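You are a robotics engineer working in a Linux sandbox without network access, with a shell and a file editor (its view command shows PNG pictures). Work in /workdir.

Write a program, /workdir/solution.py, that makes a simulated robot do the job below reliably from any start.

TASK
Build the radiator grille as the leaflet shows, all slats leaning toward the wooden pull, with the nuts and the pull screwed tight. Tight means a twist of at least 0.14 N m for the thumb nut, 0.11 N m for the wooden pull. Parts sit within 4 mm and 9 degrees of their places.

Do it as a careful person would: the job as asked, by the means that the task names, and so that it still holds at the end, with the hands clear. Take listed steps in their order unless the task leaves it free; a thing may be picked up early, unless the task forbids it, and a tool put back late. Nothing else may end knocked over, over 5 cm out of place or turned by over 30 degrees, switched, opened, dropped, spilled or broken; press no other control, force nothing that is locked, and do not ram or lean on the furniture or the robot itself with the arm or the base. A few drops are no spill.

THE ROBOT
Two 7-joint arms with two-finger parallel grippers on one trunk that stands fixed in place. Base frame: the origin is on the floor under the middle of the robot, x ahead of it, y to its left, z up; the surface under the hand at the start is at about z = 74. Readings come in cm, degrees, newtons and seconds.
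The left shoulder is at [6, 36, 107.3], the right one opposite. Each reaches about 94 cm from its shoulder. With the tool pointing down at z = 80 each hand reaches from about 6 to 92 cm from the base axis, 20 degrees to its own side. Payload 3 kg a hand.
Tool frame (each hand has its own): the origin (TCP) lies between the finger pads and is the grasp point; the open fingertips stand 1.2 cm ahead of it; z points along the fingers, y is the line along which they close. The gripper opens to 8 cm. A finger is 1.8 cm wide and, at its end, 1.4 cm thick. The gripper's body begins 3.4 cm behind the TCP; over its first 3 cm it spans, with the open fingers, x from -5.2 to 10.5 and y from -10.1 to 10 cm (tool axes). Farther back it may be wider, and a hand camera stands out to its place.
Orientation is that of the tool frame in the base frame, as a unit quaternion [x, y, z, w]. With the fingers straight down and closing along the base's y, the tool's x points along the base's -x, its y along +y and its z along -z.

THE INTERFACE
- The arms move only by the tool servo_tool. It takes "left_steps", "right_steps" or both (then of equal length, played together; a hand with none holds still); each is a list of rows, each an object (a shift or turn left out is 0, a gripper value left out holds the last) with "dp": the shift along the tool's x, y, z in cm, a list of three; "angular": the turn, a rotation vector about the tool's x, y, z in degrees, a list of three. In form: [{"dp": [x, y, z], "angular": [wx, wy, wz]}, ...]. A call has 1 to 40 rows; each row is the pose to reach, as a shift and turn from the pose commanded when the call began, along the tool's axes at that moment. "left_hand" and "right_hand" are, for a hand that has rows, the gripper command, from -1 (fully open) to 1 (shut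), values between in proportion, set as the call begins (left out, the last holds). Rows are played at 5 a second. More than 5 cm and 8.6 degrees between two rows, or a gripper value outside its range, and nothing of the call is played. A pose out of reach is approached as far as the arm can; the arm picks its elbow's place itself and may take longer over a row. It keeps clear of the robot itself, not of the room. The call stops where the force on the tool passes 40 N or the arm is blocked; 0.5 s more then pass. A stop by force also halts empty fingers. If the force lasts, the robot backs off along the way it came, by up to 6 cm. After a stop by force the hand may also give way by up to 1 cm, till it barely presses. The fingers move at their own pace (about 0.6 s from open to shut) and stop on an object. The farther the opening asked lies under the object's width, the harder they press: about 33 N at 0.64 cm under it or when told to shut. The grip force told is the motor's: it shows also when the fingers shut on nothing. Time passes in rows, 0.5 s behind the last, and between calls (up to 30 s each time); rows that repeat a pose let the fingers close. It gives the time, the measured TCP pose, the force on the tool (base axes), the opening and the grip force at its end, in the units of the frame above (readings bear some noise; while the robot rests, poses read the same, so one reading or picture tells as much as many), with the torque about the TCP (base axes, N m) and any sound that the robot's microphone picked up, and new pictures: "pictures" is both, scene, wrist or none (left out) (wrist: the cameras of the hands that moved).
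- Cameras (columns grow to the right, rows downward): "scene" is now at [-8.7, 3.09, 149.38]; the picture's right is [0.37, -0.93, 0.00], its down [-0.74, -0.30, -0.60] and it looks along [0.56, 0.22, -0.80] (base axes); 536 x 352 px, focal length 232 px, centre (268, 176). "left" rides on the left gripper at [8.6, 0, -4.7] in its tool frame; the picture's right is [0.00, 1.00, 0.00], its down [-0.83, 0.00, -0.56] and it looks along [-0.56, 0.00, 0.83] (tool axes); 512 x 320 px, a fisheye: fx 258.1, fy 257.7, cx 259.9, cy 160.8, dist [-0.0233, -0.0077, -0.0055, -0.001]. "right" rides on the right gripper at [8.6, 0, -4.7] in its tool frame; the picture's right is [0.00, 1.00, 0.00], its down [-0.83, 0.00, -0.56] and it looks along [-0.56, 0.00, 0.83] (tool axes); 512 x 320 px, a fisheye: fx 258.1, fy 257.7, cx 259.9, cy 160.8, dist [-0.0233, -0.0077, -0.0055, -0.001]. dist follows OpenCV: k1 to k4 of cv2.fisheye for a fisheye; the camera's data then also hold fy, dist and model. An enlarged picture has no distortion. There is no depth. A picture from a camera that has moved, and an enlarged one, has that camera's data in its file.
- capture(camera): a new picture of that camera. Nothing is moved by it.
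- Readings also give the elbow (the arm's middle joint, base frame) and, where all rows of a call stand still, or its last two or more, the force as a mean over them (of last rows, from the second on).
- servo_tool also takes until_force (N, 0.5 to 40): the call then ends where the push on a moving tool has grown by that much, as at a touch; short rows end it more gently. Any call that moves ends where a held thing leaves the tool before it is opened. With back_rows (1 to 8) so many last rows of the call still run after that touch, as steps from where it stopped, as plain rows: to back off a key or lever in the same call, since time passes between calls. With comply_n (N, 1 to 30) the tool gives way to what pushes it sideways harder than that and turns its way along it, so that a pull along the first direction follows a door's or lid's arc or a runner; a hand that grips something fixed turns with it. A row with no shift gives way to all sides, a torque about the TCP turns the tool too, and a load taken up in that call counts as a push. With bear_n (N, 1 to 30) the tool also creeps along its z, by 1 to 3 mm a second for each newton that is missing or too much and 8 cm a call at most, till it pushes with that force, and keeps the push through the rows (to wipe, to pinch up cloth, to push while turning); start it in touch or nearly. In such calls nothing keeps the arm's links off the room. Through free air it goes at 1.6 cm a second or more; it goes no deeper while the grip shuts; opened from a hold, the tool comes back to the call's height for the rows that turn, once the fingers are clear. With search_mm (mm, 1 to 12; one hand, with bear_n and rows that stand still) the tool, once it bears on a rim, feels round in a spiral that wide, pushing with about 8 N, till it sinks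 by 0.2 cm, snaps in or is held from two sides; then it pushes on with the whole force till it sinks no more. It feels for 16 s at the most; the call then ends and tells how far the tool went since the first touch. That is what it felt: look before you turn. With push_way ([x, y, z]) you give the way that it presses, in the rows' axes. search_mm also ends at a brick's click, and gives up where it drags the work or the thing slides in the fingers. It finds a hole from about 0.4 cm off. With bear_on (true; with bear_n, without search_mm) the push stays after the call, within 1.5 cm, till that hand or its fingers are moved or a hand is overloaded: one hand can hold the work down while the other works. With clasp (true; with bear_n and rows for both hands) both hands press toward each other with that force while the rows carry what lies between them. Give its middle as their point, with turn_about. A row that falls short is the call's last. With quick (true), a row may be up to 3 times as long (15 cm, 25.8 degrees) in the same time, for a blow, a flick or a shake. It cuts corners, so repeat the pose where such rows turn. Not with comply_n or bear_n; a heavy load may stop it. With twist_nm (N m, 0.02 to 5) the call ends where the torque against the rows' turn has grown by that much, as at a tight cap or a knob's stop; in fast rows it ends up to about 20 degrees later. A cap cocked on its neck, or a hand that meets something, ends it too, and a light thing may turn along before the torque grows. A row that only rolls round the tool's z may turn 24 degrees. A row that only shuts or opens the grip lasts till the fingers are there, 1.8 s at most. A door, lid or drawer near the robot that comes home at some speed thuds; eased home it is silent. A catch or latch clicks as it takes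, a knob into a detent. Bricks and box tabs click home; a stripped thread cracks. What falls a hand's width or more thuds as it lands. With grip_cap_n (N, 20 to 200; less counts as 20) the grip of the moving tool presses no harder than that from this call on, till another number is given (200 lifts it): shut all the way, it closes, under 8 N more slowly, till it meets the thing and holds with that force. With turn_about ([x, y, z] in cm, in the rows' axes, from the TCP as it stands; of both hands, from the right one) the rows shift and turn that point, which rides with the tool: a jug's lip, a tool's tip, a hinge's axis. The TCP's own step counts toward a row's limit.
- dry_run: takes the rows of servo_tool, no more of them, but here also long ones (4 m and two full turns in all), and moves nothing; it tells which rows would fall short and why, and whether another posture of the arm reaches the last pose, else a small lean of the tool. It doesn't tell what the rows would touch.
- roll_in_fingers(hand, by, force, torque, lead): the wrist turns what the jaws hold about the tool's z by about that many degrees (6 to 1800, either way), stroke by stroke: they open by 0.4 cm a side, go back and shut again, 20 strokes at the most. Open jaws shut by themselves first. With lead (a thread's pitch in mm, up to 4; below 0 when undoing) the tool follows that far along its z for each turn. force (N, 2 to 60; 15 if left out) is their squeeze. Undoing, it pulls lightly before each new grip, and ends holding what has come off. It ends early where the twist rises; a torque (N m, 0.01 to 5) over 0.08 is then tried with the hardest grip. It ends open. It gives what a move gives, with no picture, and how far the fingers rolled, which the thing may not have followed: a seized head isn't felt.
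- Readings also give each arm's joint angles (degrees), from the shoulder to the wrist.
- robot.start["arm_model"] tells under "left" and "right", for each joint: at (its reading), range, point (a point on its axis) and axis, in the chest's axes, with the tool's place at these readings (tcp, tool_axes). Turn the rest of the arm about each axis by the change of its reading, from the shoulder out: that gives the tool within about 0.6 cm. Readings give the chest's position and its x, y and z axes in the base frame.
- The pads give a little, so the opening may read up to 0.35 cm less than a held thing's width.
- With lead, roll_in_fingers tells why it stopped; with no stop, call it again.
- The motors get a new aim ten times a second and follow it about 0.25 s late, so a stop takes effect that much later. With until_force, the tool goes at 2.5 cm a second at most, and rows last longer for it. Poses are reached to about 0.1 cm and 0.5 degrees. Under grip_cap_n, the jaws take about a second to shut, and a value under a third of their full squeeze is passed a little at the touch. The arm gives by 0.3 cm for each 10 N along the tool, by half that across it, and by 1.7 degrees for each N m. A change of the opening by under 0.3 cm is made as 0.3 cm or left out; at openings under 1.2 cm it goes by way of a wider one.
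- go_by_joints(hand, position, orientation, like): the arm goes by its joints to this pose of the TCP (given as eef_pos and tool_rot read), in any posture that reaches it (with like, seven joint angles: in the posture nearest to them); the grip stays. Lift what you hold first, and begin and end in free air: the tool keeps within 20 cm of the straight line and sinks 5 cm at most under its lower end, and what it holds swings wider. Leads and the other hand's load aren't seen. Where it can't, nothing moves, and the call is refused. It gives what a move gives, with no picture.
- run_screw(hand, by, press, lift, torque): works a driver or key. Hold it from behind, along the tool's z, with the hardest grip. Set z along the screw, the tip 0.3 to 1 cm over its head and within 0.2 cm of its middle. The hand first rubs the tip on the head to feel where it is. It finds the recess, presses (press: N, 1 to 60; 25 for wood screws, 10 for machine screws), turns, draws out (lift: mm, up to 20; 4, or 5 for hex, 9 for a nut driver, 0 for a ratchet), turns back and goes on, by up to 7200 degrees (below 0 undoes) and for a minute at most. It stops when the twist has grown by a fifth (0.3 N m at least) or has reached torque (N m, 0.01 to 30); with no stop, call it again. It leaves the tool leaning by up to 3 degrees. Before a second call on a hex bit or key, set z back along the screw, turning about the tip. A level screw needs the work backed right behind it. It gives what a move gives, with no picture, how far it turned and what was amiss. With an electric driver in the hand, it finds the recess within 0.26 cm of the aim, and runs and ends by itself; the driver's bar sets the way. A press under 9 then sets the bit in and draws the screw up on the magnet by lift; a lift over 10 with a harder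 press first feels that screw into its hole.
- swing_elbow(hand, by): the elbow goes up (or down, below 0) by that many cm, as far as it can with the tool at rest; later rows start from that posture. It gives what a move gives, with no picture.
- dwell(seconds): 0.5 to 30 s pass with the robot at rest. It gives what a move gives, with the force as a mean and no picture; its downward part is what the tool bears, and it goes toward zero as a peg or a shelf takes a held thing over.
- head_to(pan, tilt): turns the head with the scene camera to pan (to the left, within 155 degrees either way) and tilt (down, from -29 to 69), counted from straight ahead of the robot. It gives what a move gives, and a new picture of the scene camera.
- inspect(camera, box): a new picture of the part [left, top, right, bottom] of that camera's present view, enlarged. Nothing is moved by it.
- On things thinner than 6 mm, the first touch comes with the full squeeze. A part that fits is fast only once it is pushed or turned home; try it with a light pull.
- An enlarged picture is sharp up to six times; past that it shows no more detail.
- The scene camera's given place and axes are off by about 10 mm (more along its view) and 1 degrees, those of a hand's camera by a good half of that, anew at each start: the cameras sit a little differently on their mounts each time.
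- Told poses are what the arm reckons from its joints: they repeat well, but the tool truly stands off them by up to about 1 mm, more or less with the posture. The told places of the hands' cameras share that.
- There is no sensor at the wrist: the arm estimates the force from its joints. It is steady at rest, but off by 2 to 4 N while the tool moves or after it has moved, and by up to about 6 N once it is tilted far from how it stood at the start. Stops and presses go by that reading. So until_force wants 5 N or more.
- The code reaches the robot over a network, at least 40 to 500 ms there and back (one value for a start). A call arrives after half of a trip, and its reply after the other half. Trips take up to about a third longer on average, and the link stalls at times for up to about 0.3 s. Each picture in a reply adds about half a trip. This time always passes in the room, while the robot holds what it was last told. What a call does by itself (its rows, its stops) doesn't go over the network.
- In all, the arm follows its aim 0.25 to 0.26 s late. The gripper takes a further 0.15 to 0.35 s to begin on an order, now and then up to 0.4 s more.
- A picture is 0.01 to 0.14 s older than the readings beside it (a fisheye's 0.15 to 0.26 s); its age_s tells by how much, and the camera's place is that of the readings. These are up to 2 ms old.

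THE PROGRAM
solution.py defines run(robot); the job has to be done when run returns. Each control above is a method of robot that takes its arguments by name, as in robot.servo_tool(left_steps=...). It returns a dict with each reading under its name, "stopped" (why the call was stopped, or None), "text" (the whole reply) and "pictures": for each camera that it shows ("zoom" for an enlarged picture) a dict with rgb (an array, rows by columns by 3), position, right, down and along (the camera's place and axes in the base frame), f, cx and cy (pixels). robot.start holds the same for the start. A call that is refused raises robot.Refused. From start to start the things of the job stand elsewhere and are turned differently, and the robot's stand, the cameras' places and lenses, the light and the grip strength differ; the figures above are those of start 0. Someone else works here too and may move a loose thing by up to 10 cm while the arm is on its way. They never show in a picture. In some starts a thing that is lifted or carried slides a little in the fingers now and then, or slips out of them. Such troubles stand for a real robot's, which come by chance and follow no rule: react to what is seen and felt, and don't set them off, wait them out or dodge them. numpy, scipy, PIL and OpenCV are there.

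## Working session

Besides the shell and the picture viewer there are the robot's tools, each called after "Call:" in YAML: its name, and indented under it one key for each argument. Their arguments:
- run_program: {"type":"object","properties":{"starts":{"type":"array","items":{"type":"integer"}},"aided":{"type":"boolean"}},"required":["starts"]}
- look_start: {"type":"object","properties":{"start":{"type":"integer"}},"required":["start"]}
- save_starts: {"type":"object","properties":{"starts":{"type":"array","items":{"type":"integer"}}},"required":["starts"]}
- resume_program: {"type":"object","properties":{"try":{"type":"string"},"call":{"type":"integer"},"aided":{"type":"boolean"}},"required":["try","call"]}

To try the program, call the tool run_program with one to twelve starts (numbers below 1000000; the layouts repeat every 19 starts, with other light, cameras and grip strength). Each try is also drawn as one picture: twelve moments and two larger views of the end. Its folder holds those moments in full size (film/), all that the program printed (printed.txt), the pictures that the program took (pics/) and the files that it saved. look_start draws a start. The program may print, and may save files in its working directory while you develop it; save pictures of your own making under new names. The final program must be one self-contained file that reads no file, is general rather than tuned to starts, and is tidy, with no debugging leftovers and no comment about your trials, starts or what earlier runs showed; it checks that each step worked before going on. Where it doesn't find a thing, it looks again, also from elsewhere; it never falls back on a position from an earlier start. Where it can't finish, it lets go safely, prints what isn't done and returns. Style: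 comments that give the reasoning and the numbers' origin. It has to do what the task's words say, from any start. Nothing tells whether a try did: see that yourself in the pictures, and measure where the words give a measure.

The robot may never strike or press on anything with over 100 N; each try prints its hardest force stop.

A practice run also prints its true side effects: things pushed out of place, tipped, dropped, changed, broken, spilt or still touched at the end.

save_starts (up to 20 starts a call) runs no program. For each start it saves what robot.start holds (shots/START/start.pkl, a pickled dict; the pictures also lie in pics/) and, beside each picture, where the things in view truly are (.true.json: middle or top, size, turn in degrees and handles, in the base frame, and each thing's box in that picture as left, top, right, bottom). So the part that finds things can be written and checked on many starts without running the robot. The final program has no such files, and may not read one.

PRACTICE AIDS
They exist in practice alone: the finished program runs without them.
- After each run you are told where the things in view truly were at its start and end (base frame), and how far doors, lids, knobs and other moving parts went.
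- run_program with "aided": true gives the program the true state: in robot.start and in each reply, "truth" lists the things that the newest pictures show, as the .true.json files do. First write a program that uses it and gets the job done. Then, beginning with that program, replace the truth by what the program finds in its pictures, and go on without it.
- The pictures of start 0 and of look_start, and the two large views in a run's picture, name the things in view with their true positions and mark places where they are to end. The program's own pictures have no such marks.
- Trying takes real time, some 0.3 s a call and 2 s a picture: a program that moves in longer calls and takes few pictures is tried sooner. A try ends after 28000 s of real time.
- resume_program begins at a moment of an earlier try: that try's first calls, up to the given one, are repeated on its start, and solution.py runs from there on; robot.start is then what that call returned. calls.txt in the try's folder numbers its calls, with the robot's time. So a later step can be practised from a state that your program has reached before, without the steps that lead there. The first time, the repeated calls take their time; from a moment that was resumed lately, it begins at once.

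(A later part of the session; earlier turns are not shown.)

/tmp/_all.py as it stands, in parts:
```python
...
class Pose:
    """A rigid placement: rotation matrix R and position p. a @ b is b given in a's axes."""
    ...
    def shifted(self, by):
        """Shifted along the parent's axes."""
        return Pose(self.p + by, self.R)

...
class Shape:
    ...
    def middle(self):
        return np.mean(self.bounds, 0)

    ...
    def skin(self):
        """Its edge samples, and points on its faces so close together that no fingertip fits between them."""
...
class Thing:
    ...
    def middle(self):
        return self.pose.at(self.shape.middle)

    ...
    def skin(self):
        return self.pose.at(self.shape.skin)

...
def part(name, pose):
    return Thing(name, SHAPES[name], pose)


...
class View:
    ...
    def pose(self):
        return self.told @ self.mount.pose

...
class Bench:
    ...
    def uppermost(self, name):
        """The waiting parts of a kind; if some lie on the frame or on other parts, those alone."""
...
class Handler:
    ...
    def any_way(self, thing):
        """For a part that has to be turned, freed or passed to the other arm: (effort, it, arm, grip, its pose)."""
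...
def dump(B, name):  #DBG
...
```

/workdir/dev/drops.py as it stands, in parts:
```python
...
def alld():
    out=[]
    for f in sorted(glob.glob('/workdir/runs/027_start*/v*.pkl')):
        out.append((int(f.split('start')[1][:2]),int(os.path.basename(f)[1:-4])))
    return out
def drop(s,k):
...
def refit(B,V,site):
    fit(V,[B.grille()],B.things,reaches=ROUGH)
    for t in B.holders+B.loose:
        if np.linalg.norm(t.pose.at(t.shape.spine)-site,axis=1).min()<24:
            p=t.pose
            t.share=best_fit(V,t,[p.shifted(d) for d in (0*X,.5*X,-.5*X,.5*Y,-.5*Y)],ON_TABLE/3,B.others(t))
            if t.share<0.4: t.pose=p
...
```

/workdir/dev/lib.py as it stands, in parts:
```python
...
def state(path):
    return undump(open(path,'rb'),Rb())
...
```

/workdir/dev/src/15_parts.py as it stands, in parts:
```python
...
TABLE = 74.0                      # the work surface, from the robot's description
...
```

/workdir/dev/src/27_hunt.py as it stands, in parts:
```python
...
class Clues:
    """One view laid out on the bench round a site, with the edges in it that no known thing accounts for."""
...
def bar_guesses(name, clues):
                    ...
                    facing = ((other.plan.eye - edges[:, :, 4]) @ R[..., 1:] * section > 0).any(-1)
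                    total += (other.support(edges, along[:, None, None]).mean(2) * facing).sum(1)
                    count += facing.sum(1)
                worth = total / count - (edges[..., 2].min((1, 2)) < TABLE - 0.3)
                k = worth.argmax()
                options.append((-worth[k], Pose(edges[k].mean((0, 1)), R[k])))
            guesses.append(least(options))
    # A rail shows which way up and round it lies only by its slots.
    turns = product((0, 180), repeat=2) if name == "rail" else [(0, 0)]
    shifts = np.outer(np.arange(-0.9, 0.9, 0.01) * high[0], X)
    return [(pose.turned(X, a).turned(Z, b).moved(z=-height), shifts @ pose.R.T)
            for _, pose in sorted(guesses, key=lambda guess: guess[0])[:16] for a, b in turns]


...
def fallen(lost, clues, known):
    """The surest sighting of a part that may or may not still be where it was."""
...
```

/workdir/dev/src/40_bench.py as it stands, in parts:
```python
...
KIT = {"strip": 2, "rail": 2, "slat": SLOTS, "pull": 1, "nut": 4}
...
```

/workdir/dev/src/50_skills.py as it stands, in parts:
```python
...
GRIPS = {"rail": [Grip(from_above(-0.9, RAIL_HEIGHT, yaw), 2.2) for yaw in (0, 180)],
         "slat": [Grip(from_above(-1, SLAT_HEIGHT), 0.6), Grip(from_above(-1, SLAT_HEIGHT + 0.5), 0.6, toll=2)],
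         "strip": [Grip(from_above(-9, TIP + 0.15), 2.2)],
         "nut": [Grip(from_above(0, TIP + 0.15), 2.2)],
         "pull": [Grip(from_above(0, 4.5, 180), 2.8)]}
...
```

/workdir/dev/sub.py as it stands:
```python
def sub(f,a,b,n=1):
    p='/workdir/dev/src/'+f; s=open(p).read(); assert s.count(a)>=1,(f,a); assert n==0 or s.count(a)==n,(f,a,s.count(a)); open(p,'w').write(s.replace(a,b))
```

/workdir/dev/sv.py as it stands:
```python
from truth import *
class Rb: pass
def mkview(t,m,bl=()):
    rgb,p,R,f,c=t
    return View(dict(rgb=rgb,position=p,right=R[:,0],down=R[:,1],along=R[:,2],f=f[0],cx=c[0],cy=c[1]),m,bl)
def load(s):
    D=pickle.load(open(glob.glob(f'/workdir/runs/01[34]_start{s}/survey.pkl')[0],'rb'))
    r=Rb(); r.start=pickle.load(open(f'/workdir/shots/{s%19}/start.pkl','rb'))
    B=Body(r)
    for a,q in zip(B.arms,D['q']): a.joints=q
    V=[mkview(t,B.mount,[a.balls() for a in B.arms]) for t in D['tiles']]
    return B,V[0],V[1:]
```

View /workdir/out/a.png

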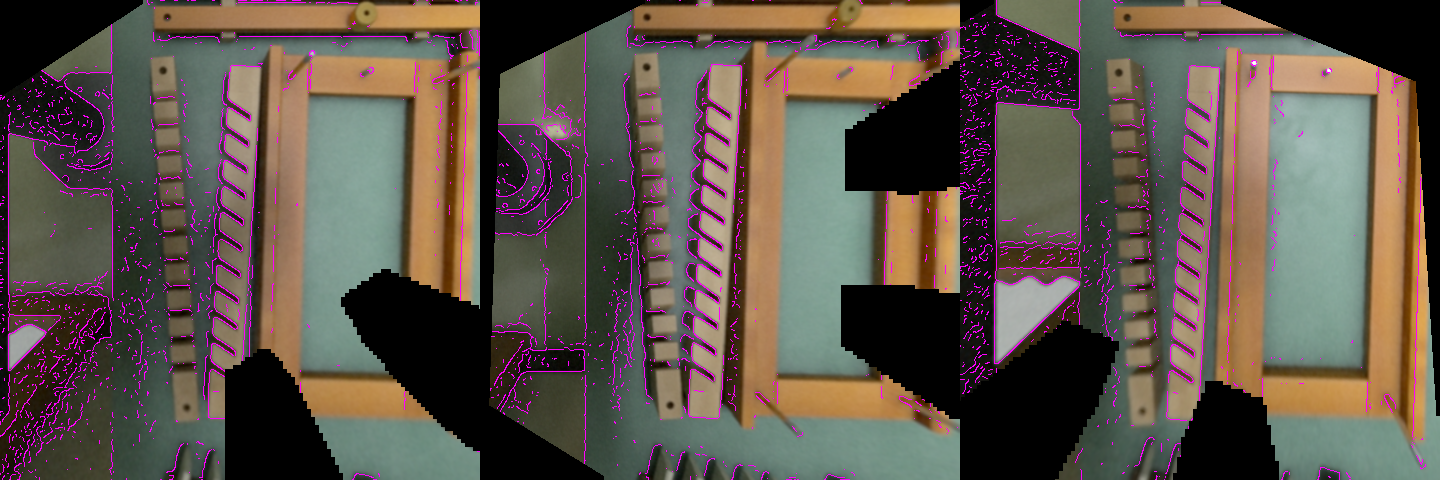

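```bash
cd /workdir/dev; python3 - <<'E'
from sub import sub
sub('27_hunt.py','turns = product((0, 180), repeat=2) if','turns = list(product((0, 180), repeat=2)) if')
E
cat > h1.py <<'E'
from drops import *
import sys
res={}
starts=sorted({s for s,k in alld()})[int(sys.argv[1])::2]
for s in starts:
    extra=[]
    for s_,k in alld():
        if s_!=s: continue
        D,F,V=drop(s,k); B=F.bench; B.loose+=extra
        t0=time.time(); refit(B,V,D['site']); 
        lost=part(D['name'],Pose(D['site']+10*Z))
        t=fallen(lost,[Clues(v,B.things,D['site'],24) for v in V],B.things)
        K=B.things+[t]
        u=fallen(lost,[Clues(v,K,D['site'],24) for v in V],K)
        print(s,k,D['name'],t.middle.round(1),'up',t.pose.R[2].round(2),t.dbg.round(2),'sure %.2f'%t.sureness,u.middle.round(1),u.dbg.round(2),'2nd %.2f'%u.sureness,'%.0fs'%(time.time()-t0),flush=True)
        res[s,k]=(D['name'],[(u.pose.p,u.pose.R,u.sureness) for u in (t,u)],[(u.name,u.pose.p,u.pose.R) for u in B.things])
        if t.sureness>0.2: extra.append(t)
pickle.dump(res,open(f'/workdir/out/h1_{sys.argv[1]}.pkl','wb'))
E
cp /workdir/out/h1_0.pkl /workdir/out/h1old_0.pkl; cp /workdir/out/h1_1.pkl /workdir/out/h1old_1.pkl
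(python3 h1.py 0 > /workdir/out/h1_0.txt 2>&1 &) 
cat > g1.py <<'E'
from drops import *
import sys
R={}
for i in (0,1): R.update(pickle.load(open(f'/workdir/out/h1old_{i}.pkl','rb')))
def setup(s,k):
    F=state(f'/workdir/runs/027_start{s}/d{k}.pkl'); B=F.bench; F.spoilt=[]
    nm,res,known=R[s,k]; t=part(nm,Pose(*res[0][:2]))
    K=[part(n,Pose(p,r)) for n,p,r in known]; nf=len(B.fitted)
    B.frame=K[0]; B.fitted=K[1:1+nf]; B.loose=[u for u in K[1+nf:] if u.name in KIT]+[t]; B.holders=[u for u in K if u.name in('rack','stand')]
    for a in F.body.arms: a.load=None
    ob=t.skin[:,2].min()-TABLE
    if abs(ob)<0.3: t.pose=t.pose.shifted(-ob*Z)
    return F,t,res[0][2]
if __name__=='__main__':
  for s,k in sorted(R):
    F,t,sure=setup(s,k); B=F.bench
    if sure<0.2: continue
    t0=time.time(); e,_,*w=F.any_way(t)
    kind='none' if e==np.inf else 'FIT' if w[1] in GRIPS[t.name] else 'TURN' if w[1].then else 'pinch' if w[1].width else 'DRAG'
    top=t in B.uppermost(t.name) and len(B.uppermost(t.name))==1
    print(s,k,t.name,t.middle.round(),t.pose.R[2].round(1),'top' if top else '',kind,'%.0f'%e,*(['toll %.1f w %.1f'%(w[1].toll,w[1].width),w[0].side[0],(w[2]@w[1].pose).R[:,2].round(1)] if w else []),'%.0fs'%(time.time()-t0),flush=True)
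E
timeout 570 python3 g1.py
```

```text
41 1 slat [63. 45. 76.] [-0.  1.  0.]  DRAG 27 toll 24.0 w 0.0 l [-0.  0. -1.] 11s
41 2 nut [ 45. -30.  75.] [-0.1  0.1  1. ]  FIT 4 toll 0.0 w 2.2 l [-0.1  0.1 -1. ] 0s
41 3 pull [ 78. -21.  75.] [-1.   0.   0.1] top TURN 0 toll 0.0 w 2.2 r [ 0.  0. -1.] 0s
41 4 slat [55. 28. 76.] [ 0.  1. -0.] top TURN 0 toll 0.0 w 2.4 r [-0. -0. -1.] 0s
41 5 nut [66. -1. 75.] [0.1 0.  1. ]  DRAG 31 toll 26.5 w 0.0 l [ 0.   0.2 -1. ] 30s
41 6 strip [55. -9. 74.] [0. 0. 1.]  pinch 19 toll 17.1 w 2.2 l [-0. -0. -1.] 4s
41 7 slat [49. 41. 76.] [-0.  1.  0.]  TURN 0 toll 0.0 w 2.4 l [ 0. -0. -1.] 0s
42 1 slat [36. 49. 76.] [0. 1. 0.]  TURN 11 toll 2.2 w 2.4 l [ 0.  0. -1.] 0s
42 3 nut [63. 25. 75.] [-1. -0.  0.] top pinch 11 toll 10.0 w 2.2 l [-0. -0. -1.] 0s
42 4 pull [ 54. -23.  75.] [-1.  -0.   0.1] top TURN 0 toll 0.0 w 2.2 l [ 0.  0. -1.] 0s
42 5 strip [ 58. -13.  76.] [-0.  0.  1.]  FIT 4 toll 0.0 w 2.2 l [-0. -0. -1.] 0s
42 6 rail [44. 14. 76.] [-0. -0.  1.] top FIT 0 toll 0.0 w 2.2 r [ 0.  0. -1.] 0s
42 7 slat [63. 31. 76.] [ 0.2  1.  -0. ] top TURN 2 toll 2.2 w 2.4 l [ 0.1  0.1 -1. ] 0s
42 8 strip [78. 11. 77.] [0.1 1.  0. ] top pinch 15 toll 12.8 w 0.8 l [ 0.  0. -1.] 0s
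44 1 slat [69. 50. 76.] [0. 1. 0.]  DRAG 27 toll 26.4 w 0.0 l [ 0.  0. -1.] 13s
44 2 nut [ 54. -21.  75.] [0.  0.1 1. ]  FIT 5 toll 0.0 w 2.2 l [-0.1  0.  -1. ] 0s
44 3 pull [ 59. -18.  75.] [-1.   0.   0.1] top TURN 0 toll 0.0 w 2.2 l [ 0. -0. -1.] 0s
44 4 slat [63. 31. 77.] [0. 0. 1.] top FIT 0 toll 0.0 w 0.6 l [ 0.  0. -1.] 0s
44 5 nut [58. -5. 75.] [-0.1  0.   1. ]  pinch 13 toll 11.6 w 2.3 l [-0. -0. -1.] 1s
44 6 strip [50. 11. 78.] [-0.2  0.  -1. ] top FIT 0 toll 0.0 w 2.2 r [ 0.2 -0.  -1. ] 0s
44 7 slat [62. 31. 75.] [-0.  1.  0.]  TURN 0 toll 0.0 w 2.4 l [-0. -0. -1.] 0s
45 1 nut [52. -2. 75.] [ 0. -0.  1.]  pinch 21 toll 16.0 w 2.2 l [ 0.2 -0.2 -1. ] 23s
45 2 pull [ 39. -17.  75.] [-1.  -0.   0.1] top TURN 0 toll 0.0 w 2.2 l [-0. -0. -1.] 0s
45 3 nut [ 28. -16.  75.] [ 0. -0.  1.]  FIT 4 toll 0.0 w 2.2 l [-0.  0. -1.] 0s
49 1 slat [45. 39. 76.] [-0.  1.  0.]  TURN 28 toll 0.0 w 2.4 r [ 0. -0. -1.] 12s
49 2 nut [ 41. -30.  75.] [-0.   0.1  1. ]  FIT 4 toll 0.0 w 2.2 l [-0.   0.1 -1. ] 0s
49 3 pull [ 60. -30.  75.] [-1.  -0.   0.1] top TURN 0 toll 0.0 w 2.2 r [ 0. -0. -1.] 0s
49 4 slat [53. 26. 77.] [ 0.2  0.  -1. ] top FIT 0 toll 0.0 w 0.6 r [ 0.   0.2 -1. ] 0s
49 5 nut [58. 17. 75.] [-0.4 -0.1  0.9] top pinch 13 toll 10.0 w 2.4 l [-0.  0. -1.] 0s
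49 6 slat [54. 26. 76.] [0.2 1.  0. ]  pinch 15 toll 13.6 w 2.4 r [-0. -0. -1.] 1s
50 1 slat [40. 49. 76.] [-0.  1.  0.]  DRAG 29 toll 24.8 w 0.0 l [-0.  -0.2 -1. ] 10s
50 2 rail [36. 18. 76.] [-0.  0.  1.]  FIT 0 toll 0.0 w 2.2 r [ 0.  0. -1.] 0s
50 3 nut [ 54. -10.  76.] [-1.  0.  0.]  pinch 13 toll 10.0 w 2.2 l [ 0. -0. -1.] 0s
50 4 pull [ 64. -20.  75.] [-1.  -0.   0.1] top pinch 11 toll 10.7 w 4.7 r [ 0. -0. -1.] 0s
50 5 rail [25. 14. 75.] [-0.  1. -0.]  TURN 0 toll 0.0 w 3.0 r [-0.  0. -1.] 0s
50 6 slat [55. 46. 77.] [-0.  0.  1.]  FIT 6 toll 2.0 w 0.6 l [-0. -0. -1.] 0s
50 7 nut [ 64. -12.  75.] [-0. -0.  1.]  FIT 4 toll 0.0 w 2.2 l [-0. -0. -1.] 0s
51 1 slat [75. 50. 76.] [-0.  1.  0.]  TURN 28 toll 0.0 w 2.4 l [ 0. -0. -1.] 10s
51 2 rail [55. 21. 78.] [-0.1 -0.3  1. ] top FIT 0 toll 0.0 w 2.2 l [-0.3  0.  -1. ] 0s
51 3 nut [75. -2. 75.] [ 0.1 -0.1  1. ]  FIT 4 toll 0.0 w 2.2 r [-0.1 -0.  -1. ] 0s
51 4 pull [49. -5. 75.] [-1.   0.   0.1] top pinch 13 toll 10.7 w 4.7 l [-0. -0. -1.] 0s
51 5 strip [ 60. -13.  76.] [ 0. -0.  1.]  FIT 3 toll 0.0 w 2.2 l [ 0.  0. -1.] 0s
51 6 rail [49. 15. 76.] [-0. -0.  1.]  FIT 5 toll 0.0 w 2.2 r [ 0.  0. -1.] 0s
51 7 slat [64. 15. 74.] [-0.  1.  0.] top DRAG 27 toll 24.0 w 0.0 r [ 0.  0. -1.] 11s
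51 8 nut [ 51. -18.  75.] [0.1 0.  1. ]  pinch 12 toll 11.6 w 2.2 l [ 0.  0. -1.] 1s
52 1 slat [53. 52. 76.] [ 0. -0.  1.]  FIT 5 toll 2.0 w 0.6 l [-0.  0. -1.] 0s
52 2 nut [ 51. -14.  75.] [-0.1  0.1  1. ]  FIT 3 toll 0.0 w 2.2 l [-0.1  0.1 -1. ] 0s
52 3 pull [ 66. -20.  75.] [-1.  -0.   0.1] top TURN 0 toll 0.0 w 2.2 r [ 0.  0. -1.] 0s
52 4 slat [62. 32. 75.] [-0.1  1.  -0. ] top TURN 3 toll 2.2 w 2.4 l [-0.   0.1 -1. ] 0s
52 5 nut [65. -1. 75.] [0.  0.1 1. ]  pinch 14 toll 11.6 w 2.3 l [ 0.  0. -1.] 1s
52 6 strip [66. -2. 76.] [ 0. -0.  1.] top FIT 4 toll 0.0 w 2.2 r [-0.  0. -1.] 0s
52 7 slat [65. 37. 76.] [ 0.  1. -0.]  TURN 6 toll 2.2 w 2.4 l [-0.  0. -1.] 0s
53 1 slat [57. 58. 76.] [ 0.  1. -0.]  DRAG 28 toll 24.0 w 0.0 l [ 0. -0. -1.] 13s
53 2 rail [39. 24. 76.] [-0.  0.  1.]  FIT 2 toll 0.0 w 2.2 r [ 0.  0. -1.] 0s
53 3 nut [57.  3. 77.] [ 0.  -0.1  1. ] top FIT 4 toll 0.0 w 2.2 r [-0.1  0.  -1. ] 0s
53 4 pull [69.  6. 75.] [-1.   0.   0.1] top pinch 18 toll 13.1 w 4.7 l [-0.2  0.  -1. ] 2s
53 5 strip [54. -1. 76.] [-0. -0.  1.]  pinch 26 toll 20.3 w 2.2 l [ 0.6  0.2 -0.8] 15s
53 7 slat [51. 58. 76.] [0. 1. 0.]  DRAG 26 toll 24.0 w 0.0 l [-0. -0. -1.] 13s
53 8 nut [ 58. -14.  75.] [-0.1  0.1  1. ]  FIT 5 toll 0.0 w 2.2 l [-0.1  0.1 -1. ] 0s
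54 1 slat [64. 49. 76.] [-0.  1.  0.]  DRAG 27 toll 24.0 w 0.0 l [ 0.  0. -1.] 11s
54 2 rail [40. 13. 76.] [-0.  0.  1.]  FIT 0 toll 0.0 w 2.2 r [-0.  0. -1.] 0s
54 3 nut [61. 13. 75.] [-1.  0. -0.] top pinch 13 toll 10.0 w 2.2 r [-0.  0. -1.] 0s
54 4 pull [ 62. -37.  76.] [ 0. -0.  1.] top FIT 0 toll 0.0 w 2.8 r [ 0. -0. -1.] 0s
54 5 rail [35. 24. 76.] [-0.  0.  1.]  FIT 0 toll 0.0 w 2.2 r [ 0.  0. -1.] 0s
54 6 slat [60. 35. 75.] [-0.1  1.   0. ] top TURN 6 toll 2.2 w 2.4 l [-0.1 -0.1 -1. ] 0s
54 7 nut [ 36. -26.  75.] [0.1 0.  1. ]  FIT 5 toll 0.0 w 2.2 l [-0.1  0.1 -1. ] 0s
54 8 strip [58. 17. 78.] [-0.  1. -0.] top TURN 0 toll 0.0 w 0.8 r [ 0. -0. -1.] 0s
55 1 slat [43. 57. 76.] [-0.  1.  0.]  DRAG 28 toll 24.0 w 0.0 l [-0.  0. -1.] 10s
55 2 nut [66.  2. 75.] [-0.1 -0.   1. ]  pinch 13 toll 11.6 w 2.3 l [-0.  0. -1.] 1s
55 3 slat [59. 32. 77.] [ 0.3  1.  -0. ] top pinch 20 toll 15.1 w 2.4 l [ 0.  0. -1.] 8s
55 4 pull [62. 22. 75.] [-1.  -0.   0.1] top TURN 0 toll 0.0 w 2.2 r [ 0. -0. -1.] 0s
55 5 strip [61. 20. 79.] [0. 0. 1.] top FIT 0 toll 0.0 w 2.2 r [ 0.  0. -1.] 0s
55 6 nut [ 79. -11.  75.] [0.1 0.1 1. ]  FIT 4 toll 0.0 w 2.2 r [-0.1 -0.  -1. ] 0s
56 1 slat [45. 47. 77.] [ 0. -0.  1.]  FIT 6 toll 2.0 w 0.6 l [ 0.  0. -1.] 0s
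56 2 rail [50. 16. 78.] [-0.1  0.   1. ] top FIT 0 toll 0.0 w 2.2 r [-0.   0.1 -1. ] 0s
56 3 nut [ 73. -16.  75.] [ 0.1 -0.   1. ]  pinch 12 toll 11.6 w 2.3 r [ 0. -0. -1.] 1s
56 4 pull [ 57. -23.  75.] [-1.   0.   0.1] top TURN 0 toll 0.0 w 2.2 l [-0. -0. -1.] 0s
56 5 strip [ 58. -11.  76.] [ 0. -0.  1.]  pinch 19 toll 16.3 w 2.2 r [-0.2 -0.  -1. ] 6s
56 6 rail [40. 18. 75.] [-0.  1.  0.]  TURN 0 toll 0.0 w 3.0 r [ 0.  0. -1.] 0s
56 7 slat [67. 45. 77.] [-0. -0.  1.]  FIT 6 toll 2.0 w 0.6 l [-0. -0. -1.] 0s
56 8 nut [ 49. -21.  75.] [0.1 0.1 1. ]  pinch 12 toll 11.6 w 2.2 l [ 0.  0. -1.] 2s
```

```bash
cd /workdir/dev; wc -l src/*.py; ps aux | grep -E "h1.py|python" | head; tail -30 /workdir/out/h1_0.txt
```

```text
    16 src/00_head.py
   233 src/10_geometry.py
   162 src/15_parts.py
   240 src/20_vision.py
   194 src/25_find.py
   206 src/27_hunt.py
    85 src/30_arm.py
   318 src/35_body.py
   313 src/40_bench.py
   346 src/50_skills.py
   292 src/60_fitter.py
    20 src/90_debug.py
  2425 total
agent     9025  0.0  0.0   4324  2656 ?        S    01:03   0:00 grep -E h1.py|python
41 1 slat [62.6 44.9 75.9] up [-0.01  1.    0.  ] [0.59 0.86 0.58 1.  ] sure 0.50 [86.9 28.9 76.1] [0.42 0.58 0.35 0.95] 2nd 0.20 12s
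41 2 nut [ 44.8 -29.6  74.6] up [0.07 0.05 1.  ] [0.56 0.85 0.71 0.85] sure 0.56 [ 58.9 -45.8  74.7] [0.29 0.52 0.29 0.36] 2nd 0.09 13s
41 3 pull [ 77.7 -21.1  75.3] up [-1.    0.    0.09] [0.42 0.87 0.61 0.86] sure 0.50 [61.6 -4.3 75.3] [0.21 0.56 0.23 0.57] 2nd 0.10 22s
41 4 slat [55.  28.3 75.8] up [ 0.  1. -0.] [0.7  0.85 0.7  1.  ] sure 0.60 [53.6 48.8 74.8] [0.32 0.81 0.35 0.72] 2nd 0.24 12s
41 5 nut [66.2 -1.1 74.6] up [0.05 0.   1.  ] [0.41 0.86 0.71 0.57] sure 0.46 [ 42.3 -11.3  74.9] [0.23 0.61 0.39 0.7 ] 2nd 0.20 13s
41 6 strip [55.  -8.9 74.4] up [0. 0. 1.] [0.72 0.89 0.78 0.9 ] sure 0.66 [46.  10.1 74.6] [0.34 0.83 0.7  0.51] 2nd 0.41 10s
41 7 slat [48.6 41.1 75.8] up [-0.01  1.    0.  ] [0.57 0.9  0.56 1.  ] sure 0.51 [46.3 14.6 73.8] [0.37 0.96 0.71 0.28] 2nd 0.36 14s
44 1 slat [69.2 49.5 75.6] up [0. 1. 0.] [0.57 0.95 0.7  1.  ] sure 0.66 [64.5 64.2 74.3] [0.38 0.71 0.48 0.99] 2nd 0.34 12s
44 2 nut [ 54.  -21.1  74.7] up [0.04 0.12 0.99] [0.57 0.87 0.66 0.69] sure 0.48 [ 63.6 -40.8  75.5] [0.32 0.57 0.34 0.84] 2nd 0.18 14s
44 3 pull [ 58.7 -18.3  75.3] up [-1.    0.    0.09] [0.38 0.86 0.52 0.86] sure 0.41 [ 53.5 -40.7  74.8] [0.32 0.61 0.35 0.89] 2nd 0.20 26s
44 4 slat [63.5 31.4 76.6] up [0. 0. 1.] [0.75 0.95 0.76 0.89] sure 0.68 [82.  50.7 74.7] [0.36 0.85 0.5  0.73] 2nd 0.37 13s
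44 5 nut [57.9 -5.4 74.6] up [-0.07  0.04  1.  ] [0.67 0.85 0.72 0.64] sure 0.49 [68.5 -1.4 74.6] [0.27 1.   0.33 0.65] 2nd 0.27 15s
44 6 strip [49.8 10.6 77.8] up [-0.25  0.   -0.97] [0.61 0.97 0.73 0.82] sure 0.64 [53.2 14.6 75.9] [0.41 0.67 0.4  0.73] 2nd 0.23 15s
44 7 slat [62.2 31.4 75.4] up [-0.02  1.    0.  ] [0.66 0.81 0.68 0.99] sure 0.55 [67.8 29.8 75.7] [0.62 0.83 0.61 0.99] 2nd 0.50 15s
49 1 slat [45.4 39.2 75.7] up [-0.  1.  0.] [0.49 0.9  0.64 1.  ] sure 0.58 [56.4 43.7 75.2] [0.35 0.73 0.46 0.84] 2nd 0.31 15s
49 2 nut [ 41.2 -29.5  74.7] up [-0.01  0.1   0.99] [0.71 0.87 0.74 0.92] sure 0.62 [ 57.8 -46.1  76.4] [0.41 0.72 0.37 0.26] 2nd 0.14 14s
```

```bash
cd /workdir/dev; cat src/00_head.py src/10_geometry.py src/15_parts.py
```

```text
from contextlib import suppress
from functools import cached_property, partial
from itertools import combinations, islice, product

import cv2
import numpy as np
from scipy.ndimage import maximum_filter, uniform_filter1d
from scipy.optimize import least_squares, linear_sum_assignment
from scipy.spatial import ConvexHull, KDTree
from scipy.spatial.transform import Rotation

import pickle  #DBG
np.set_printoptions(precision=2, suppress=True, linewidth=170)  #DBG
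def log(*a):  #DBG
    for name in ("log.txt", "trace.txt"):  #DBG
        with open(name, "a") as f: print(*[round(float(x), 2) if isinstance(x, (float, np.floating)) else x for x in a], file=f)  #DBG
# ----------------------------------------------------------------------------------------------
# Poses
# ----------------------------------------------------------------------------------------------

X, Y, Z = np.eye(3)
DOWN = np.diag([-1.0, 1.0, -1.0])  # the tool pointing down and closing along the base's y


def turn(axis, degrees):
    """The rotation matrix for a turn about a unit axis."""
    return Rotation.from_rotvec(np.radians(degrees) * np.asarray(axis, float)).as_matrix()


def unit(v):
    return v / np.maximum(np.linalg.norm(v, axis=-1, keepdims=True), 1e-12)


def wrap(degrees, period=360.0):
    return (degrees + period / 2) % period - period / 2


def heading(v):
    return np.degrees(np.arctan2(v[1], v[0]))


def least(choices):
    """Of tuples that begin with a cost, the cheapest."""
    return min(choices, key=lambda choice: choice[0])


class Pose:
    """A rigid placement: rotation matrix R and position p. a @ b is b given in a's axes."""

    def __init__(self, p=(0, 0, 0), R=np.eye(3)):
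        self.p, self.R = np.array(p, float), np.array(R, float)

    def __matmul__(self, other):
        return Pose(self.at(other.p), self.R @ other.R)

    def inverse(self):
        return Pose(-self.R.T @ self.p, self.R.T)

    def at(self, points):
        """Points given in this pose's axes, in the parent's axes."""
        return np.asarray(points, float) @ self.R.T + self.p

    def local(self, points):
        return (np.asarray(points, float) - self.p) @ self.R

    def shifted(self, by):
        """Shifted along the parent's axes."""
        return Pose(self.p + by, self.R)

    def stepped(self, step):
        """Shifted by step[:3] and turned by the rotation vector step[3:] (radians), in its own axes."""
        return self @ Pose(step[:3], Rotation.from_rotvec(step[3:]).as_matrix())

    def moved(self, x=0.0, y=0.0, z=0.0):
        """Shifted along its own axes."""
        return self @ Pose((x, y, z))

    def turned(self, axis, degrees):
        """Turned about one of its own axes."""
        return self @ Pose(R=turn(axis, degrees))

    def step_to(self, other):
        return np.r_[self.local(other.p), Rotation.from_matrix(self.R.T @ other.R).as_rotvec()]

    def apart(self, other):
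        """Distance (cm) and angle (degrees) between two poses."""
        step = self.step_to(other)
        return np.linalg.norm(step[:3]), np.degrees(np.linalg.norm(step[3:]))

    @property
    def yaw(self):
        return heading(self.R[:, 0])


def flat(x, y, z, yaw=0.0):
    return Pose((x, y, z), turn(Z, yaw))


# ----------------------------------------------------------------------------------------------
# Shapes: what a camera can see of a part (its edges) and what the part hides (convex solids)
# ----------------------------------------------------------------------------------------------

class Shape:
    def __init__(self):
        self.points = np.zeros((0, 3))     # samples along the edges
        self.tangents = np.zeros((0, 3))
        self.faces = np.zeros((0, 2, 3))   # on a round surface: the normals on both sides, else zeros
        self.solids = []                   # each as rows (normal, offset) of its bounding planes
        self.corners = []                  # the corners of each solid

    @cached_property
    def bounds(self):
        corners = np.vstack(self.corners)
        return corners.min(0), corners.max(0)

    @cached_property
    def middle(self):
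        return np.mean(self.bounds, 0)

    def along(self, shares):
        """Points on the middle line of its longest way, at these shares of its length from the middle."""
        low, high = self.bounds
        return self.middle + np.outer(shares, np.diag(high - low)[(high - low).argmax()])

    @cached_property
    def spine(self):
        return self.along(np.linspace(-0.45, 0.45, 19))

    @cached_property
    def skin(self):
        """Its edge samples, and points on its faces so close together that no fingertip fits between them."""
        points = []
        for a, b, c in np.vstack([corners[ConvexHull(corners).simplices] for corners in self.corners]):
            count = int(np.linalg.norm([b - a, c - a, c - b], axis=1).max()) + 1
            shares = np.array([pair for pair in product(range(count + 1), repeat=2) if sum(pair) <= count]) / count
            points.append(a + shares @ [b - a, c - a])
        points = np.vstack(points)
        return np.vstack([self.points, points[np.unique((points / 0.8).round(), axis=0, return_index=True)[1]]])

    def _add(self, points, tangents, faces=0.0):
        self.points = np.vstack([self.points, points])
        self.tangents = np.vstack([self.tangents, np.broadcast_to(tangents, points.shape)])
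        self.faces = np.vstack([self.faces, np.broadcast_to(faces, (len(points), 2, 3))])

    def line(self, a, b, spacing=0.5, faces=0.0):
        a, b = np.array(a, float), np.array(b, float)
        count = max(1, round(np.linalg.norm(b - a) / spacing))
        self._add(a + np.outer((np.arange(count) + 0.5) / count, b - a), unit(b - a), faces)

    def outline(self, corners, spacing=0.5):
        for a, b in zip(corners, [*corners[1:], corners[0]]):
            self.line(a, b, spacing)

    def circle(self, centre, radius, count=20):
        angles = np.arange(count) * 2 * np.pi / count
        out = np.c_[np.cos(angles), np.sin(angles), np.zeros(count)]
        self._add(np.asarray(centre) + radius * out, np.cross(Z, out))

    def solid(self, corners):
        self.corners.append(np.array(corners, float))
        self.solids.append(np.unique(ConvexHull(corners).equations.round(6), axis=0))

    def block(self, xs, ys, zs):
        self.solid([(x, y, z) for x in xs for y in ys for z in zs])

    def box(self, xs, ys, zs):
        """A block with all its edges."""
        self.block(xs, ys, zs)
        for a, b in combinations(self.corners[-1], 2):
            if np.count_nonzero(a - b) == 1:
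                self.line(a, b)

    def lathe(self, foot, profile, spacing=0.25, sides=32):
        """A round solid on an upright axis; profile lists (radius, height). Its contour depends on the view."""
        angles = np.arange(sides) * 2 * np.pi / sides
        out = np.c_[np.cos(angles), np.sin(angles), np.zeros(sides)]
        rings = [np.asarray(foot) + radius * out + height * Z for radius, height in profile]
        for low, high in zip(rings, rings[1:]):
            normals = unit(np.cross(np.roll(low, -1, 0) - low, high - low))
            for k in range(sides):
                self.line(low[k], high[k], spacing, normals[[k - 1, k]])
            self.solid(np.vstack([low[::2], high[::2]]))


class Thing:
    """A shape at a pose in the base frame."""

    def __init__(self, name, shape, pose):
        self.name, self.shape, self.pose = name, shape, pose

    @property
    def middle(self):
        return self.pose.at(self.shape.middle)

    @property
    def spine(self):
        return self.pose.at(self.shape.spine)

    @property
    def skin(self):
        return self.pose.at(self.shape.skin)

    def distance(self, points):
        """About how far points are from a thing of one solid, erring on the near side; inside it, minus the depth."""
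        planes, = self.shape.solids
        beyond = self.pose.local(points) @ planes[:, :3].T + planes[:, 3]
        return np.linalg.norm(beyond.clip(0), axis=-1) + beyond.max(-1).clip(None, 0)

    def hides(self, points, eye):
        """Which of the points lie behind (or inside) this thing, seen from the eye."""
        points, eye = self.pose.local(points), self.pose.local(eye)
        hidden, rays = np.zeros(len(points), bool), unit(points - eye)
        for planes, corners in zip(self.shape.solids, self.shape.corners):
            towards = unit(corners - eye)  # rays outside the cone round the solid's corners can be passed over
            middle = unit(towards.sum(0))
            cone = (towards @ middle).min()
            near = (rays @ middle >= (cone if cone > 0 else -1)) & ~hidden
            if not near.any():
                continue
            # The solid is shrunk by 0.2 mm so that it doesn't hide its own front edges.
            out_at_point = points[near] @ planes[:, :3].T + planes[:, 3] + 0.02
            rise = eye @ planes[:, :3].T + planes[:, 3] + 0.02 - out_at_point
            cut = -out_at_point / np.where(np.abs(rise) < 1e-9, 1e-9, rise)
            enter = np.where(rise <= -1e-9, cut, 0).max(1).clip(0)
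            leave = np.where(rise > -1e-9, cut, 1).min(1).clip(None, 1)
            hidden[near] = enter < leave
        return hidden


class Balls:
    """Spheres that stand for a part of the robot."""

    def __init__(self, centres, radii):
        self.centres, self.radii = np.array(centres, float), np.array(radii, float)

    def hides(self, points, eye):
        rays, towards = points - eye, self.centres - eye
        along = (rays @ towards.T / (rays ** 2).sum(1)[:, None]).clip(0, 1)
        return (np.linalg.norm(along[..., None] * rays[:, None] - towards, axis=2) < self.radii).any(1)

    def gaps(self, centres, radii):
        """The distance from each of the given spheres to the nearest of these."""
        return (np.linalg.norm(centres[..., None, :] - self.centres, axis=-1) - self.radii).min(-1) - radii


def box_distance(points, low, high):
    """Distance from points to a box along the axes; inside it, minus the depth."""
    beyond = np.maximum(low - points, points - high)
    return np.linalg.norm(beyond.clip(0), axis=-1) + beyond.max(-1).clip(None, 0)
# ----------------------------------------------------------------------------------------------
# The kit, in cm, as measured in enlarged pictures. Each part's origin is the middle of its
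# underside, with x along its length. The frame's +x points to the pull, a rail's the way it leans.
# ----------------------------------------------------------------------------------------------

TABLE = 74.0                      # the work surface, from the robot's description
STUD_X, STUD_Y, STUD_TOP = 16.2, 7.4, 6.2
PULL_STUD_X, PULL_STUD_TOP = 16.7, 2.55
FRAME_BED = 1.4                   # the face that the rails lie on
BAR_HALF_LENGTH, BAR_HALF_WIDTH, BAR_HOLE = 17.5, 1.1, 0.4
RAIL_HEIGHT, STRIP_HEIGHT = 3.0, 0.8
STRIP_REST = 1.2                  # the strips wait on a stand this high
SLOTS, SLOT_PITCH, LEAN = 11, 2.6, 30.0
SLAT_HALF_LENGTH, SLAT_HALF_THICKNESS, SLAT_HEIGHT = 8.5, 0.3, 2.4
SLAT_REST, RACK_PITCH = 0.6, 3.0  # the slats wait on edge in a rack, this far above the table and apart
NUT_RADIUS, NUT_HEIGHT = 1.1, 1.2
PULL_PROFILE = [(1.1, 0), (1.1, 1.3), (0.81, 2.05), (0.81, 2.87), (1.4, 3.3), (1.4, 4.4), (1.13, 4.66)]
PULL_HEIGHT = 4.66
PULL_SLOPE = 5.2                  # degrees; lying down, the pull rests on the rims of its foot and its head
THREAD_MM = 1.0
LEAFLET_LEAN = 25.0


def slot_middle(k, height):
    """Where the middle line of slot k (0 is farthest from the pull) is at a height above the rail's underside."""
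    return (k - SLOTS // 2) * SLOT_PITCH + (height - 1.8) * np.tan(np.radians(LEAN))


def frame_shape():
    shape = Shape()
    # The boards' edges are rounded, so their contours show a little inside the true corners.
    length, low, bed = 18.48, 0.08, FRAME_BED - 0.02
    for z in (low, bed):
        shape.outline([(14.73, 5.52, z), (-14.73, 5.52, z), (-14.73, -5.52, z), (14.73, -5.52, z)], 0.6)
    shape.outline([(length, 10, low), (-length, 10, low), (-length, -10, low), (length, -10, low)], 0.6)
    lip = [(8.67, bed), (8.67, 2.68), (8.99, 2.99), (10, 2.99), (10, low)]
    for side in (-1, 1):
        shape.block((-length, length), (side * 5.52, side * 10), (low, bed))
        shape.block((side * 14.73, side * length), (-10, 10), (low, bed))
        shape.solid([(x, side * y, z) for x in (-length, length) for y, z in lip])
        shape.line((side * length, -8.67, bed), (side * length, 8.67, bed), 0.4)
        for y, z in (lip[0], lip[1], lip[3]):
            shape.line((-length, side * y, z), (length, side * y, z), 0.6)
        for end in (-1, 1):
            for (y0, z0), (y1, z1) in zip(lip, lip[1:]):
                shape.line((end * length, side * y0, z0), (end * length, side * y1, z1), 0.4)
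            shape.lathe((end * STUD_X, side * STUD_Y, 0), [(0.29, 3.0), (0.29, STUD_TOP - 0.1)], 0.4, 16)
    shape.lathe((PULL_STUD_X, 0, 0), [(0.29, FRAME_BED + 0.1), (0.29, PULL_STUD_TOP - 0.1)], 0.3, 16)
    return shape


def bar_holes(shape, height):
    for end in (-1, 1):
        shape.circle((end * STUD_X, 0, height), BAR_HOLE)


def rail_shape():
    shape = Shape()
    length, width, top, floor, half = BAR_HALF_LENGTH, BAR_HALF_WIDTH, RAIL_HEIGHT, 0.6, 0.41
    profile, teeth = [(-length, 0), (-length, top)], []
    wall = [(-length, floor), (-length, top)]
    for k in range(SLOTS):
        over = [(slot_middle(k, 2.8) - half, top), (slot_middle(k, 2.8) - half, 2.8),
                (slot_middle(k, floor) - half, floor)]
        teeth.append(wall + over)
        wall = [(slot_middle(k, floor) + half, floor), (slot_middle(k, 2.77) + half, 2.77),
                (slot_middle(k, 2.77) + half + 0.29, top)]
        profile += over + wall
    profile += [(length, top), (length, 0)]
    for tooth in [*teeth, wall + [(length, top), (length, floor)]]:
        shape.solid([(x, y, z) for x, z in tooth for y in (-width, width)])
    shape.block((-length, length), (-width, width), (0, floor))
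    for y in (-width, width):
        shape.outline([(x, y, z) for x, z in profile], 0.6)
    for x, z in profile:
        if z in (0, top):
            shape.line((x, -width, z), (x, width, z), 0.45)
    bar_holes(shape, top)
    return shape


def strip_shape():
    shape = Shape()
    length, width = BAR_HALF_LENGTH, BAR_HALF_WIDTH - 0.01
    shape.block((-length, length), (-width, width), (0, STRIP_HEIGHT))
    for z in (0, STRIP_HEIGHT):
        for side in (-1, 1):
            shape.line((-length, side * width, z), (length, side * width, z), 0.6)
            shape.line((side * length, -width, z), (side * length, width, z), 0.25)
    bar_holes(shape, STRIP_HEIGHT)
    return shape


def slat_shape():
    shape = Shape()
    length, half, top, bevel = SLAT_HALF_LENGTH, SLAT_HALF_THICKNESS, SLAT_HEIGHT, 0.1
    section = [(half, bevel), (half, top - bevel), (half - bevel, top), (bevel - half, top),
               (-half, top - bevel), (-half, bevel), (bevel - half, 0), (half - bevel, 0)]
    shape.solid([(x, y, z) for x in (-length, length) for y, z in section])
    for side in (-1, 1):
        for z in (bevel / 2, top - bevel / 2):  # a bevel is half lit, so the edge shows about its middle
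            shape.line((-length, side * half, z), (length, side * half, z), 0.5)
        for z in (0, top):
            shape.line((side * length, bevel - half, z), (side * length, half - bevel, z), 0.07)
        for y in (-half, half):
            shape.line((side * length, y, bevel), (side * length, y, top - bevel), 0.3)
    return shape


def nut_shape():
    shape = Shape()
    shape.lathe((0, 0, 0), [(NUT_RADIUS, 0.1), (NUT_RADIUS, NUT_HEIGHT - 0.1)], 0.15)
    shape.lathe((0, 0, 0), [(1.0, NUT_HEIGHT - 0.11), (1.0, NUT_HEIGHT)], 1.0)
    shape.circle((0, 0, NUT_HEIGHT), 0.3, 24)
    for z in (0.1, NUT_HEIGHT - 0.1):
        shape.circle((0, 0, z), NUT_RADIUS, 40)
    return shape


def pull_shape():
    shape = Shape()
    shape.lathe((0, 0, 0), PULL_PROFILE, 0.15)
    for radius, z in (PULL_PROFILE[0], *PULL_PROFILE[4:]):
        shape.circle((0, 0, z), radius, 32)
    shape.circle((0, 0, 0), 0.3, 10)
    return shape


def leaflet_shape():
    """An A3 sheet that leans back over a flat base; its origin is the middle of its foot, x points behind it."""
    shape = Shape()
    shape.block((0, 0.5), (-21, 21), (0, 29.7))
    shape.outline([(0, -21, 0), (0, 21, 0), (0, 21, 29.7), (0, -21, 29.7)], 1.0)
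    return shape


def stand_shape():
    shape = Shape()
    shape.box((-9.3, 9.3), (-0.7, 0.7), (0, 0.4))
    for end in (-1, 1):
        shape.box((end * 9.3, end * 10.7), (-4.2, 4.2), (0, STRIP_REST))
    return shape


def rack_shape():
    shape = Shape()
    shape.block((-5, 5), (-16.5, 16.5), (0, SLAT_REST))
    grooves = (np.arange(SLOTS) - SLOTS // 2) * RACK_PITCH
    for ys in zip([-16.5, *(grooves + 0.36)], [*(grooves - 0.36), 16.5]):
        shape.box((-5, 5), ys, (0, 1.4))
    return shape


SHAPES = {"frame": frame_shape(), "rail": rail_shape(), "strip": strip_shape(), "slat": slat_shape(),
          "nut": nut_shape(), "pull": pull_shape(), "leaflet": leaflet_shape(),
          "stand": stand_shape(), "rack": rack_shape()}


def part(name, pose):
    return Thing(name, SHAPES[name], pose)
```

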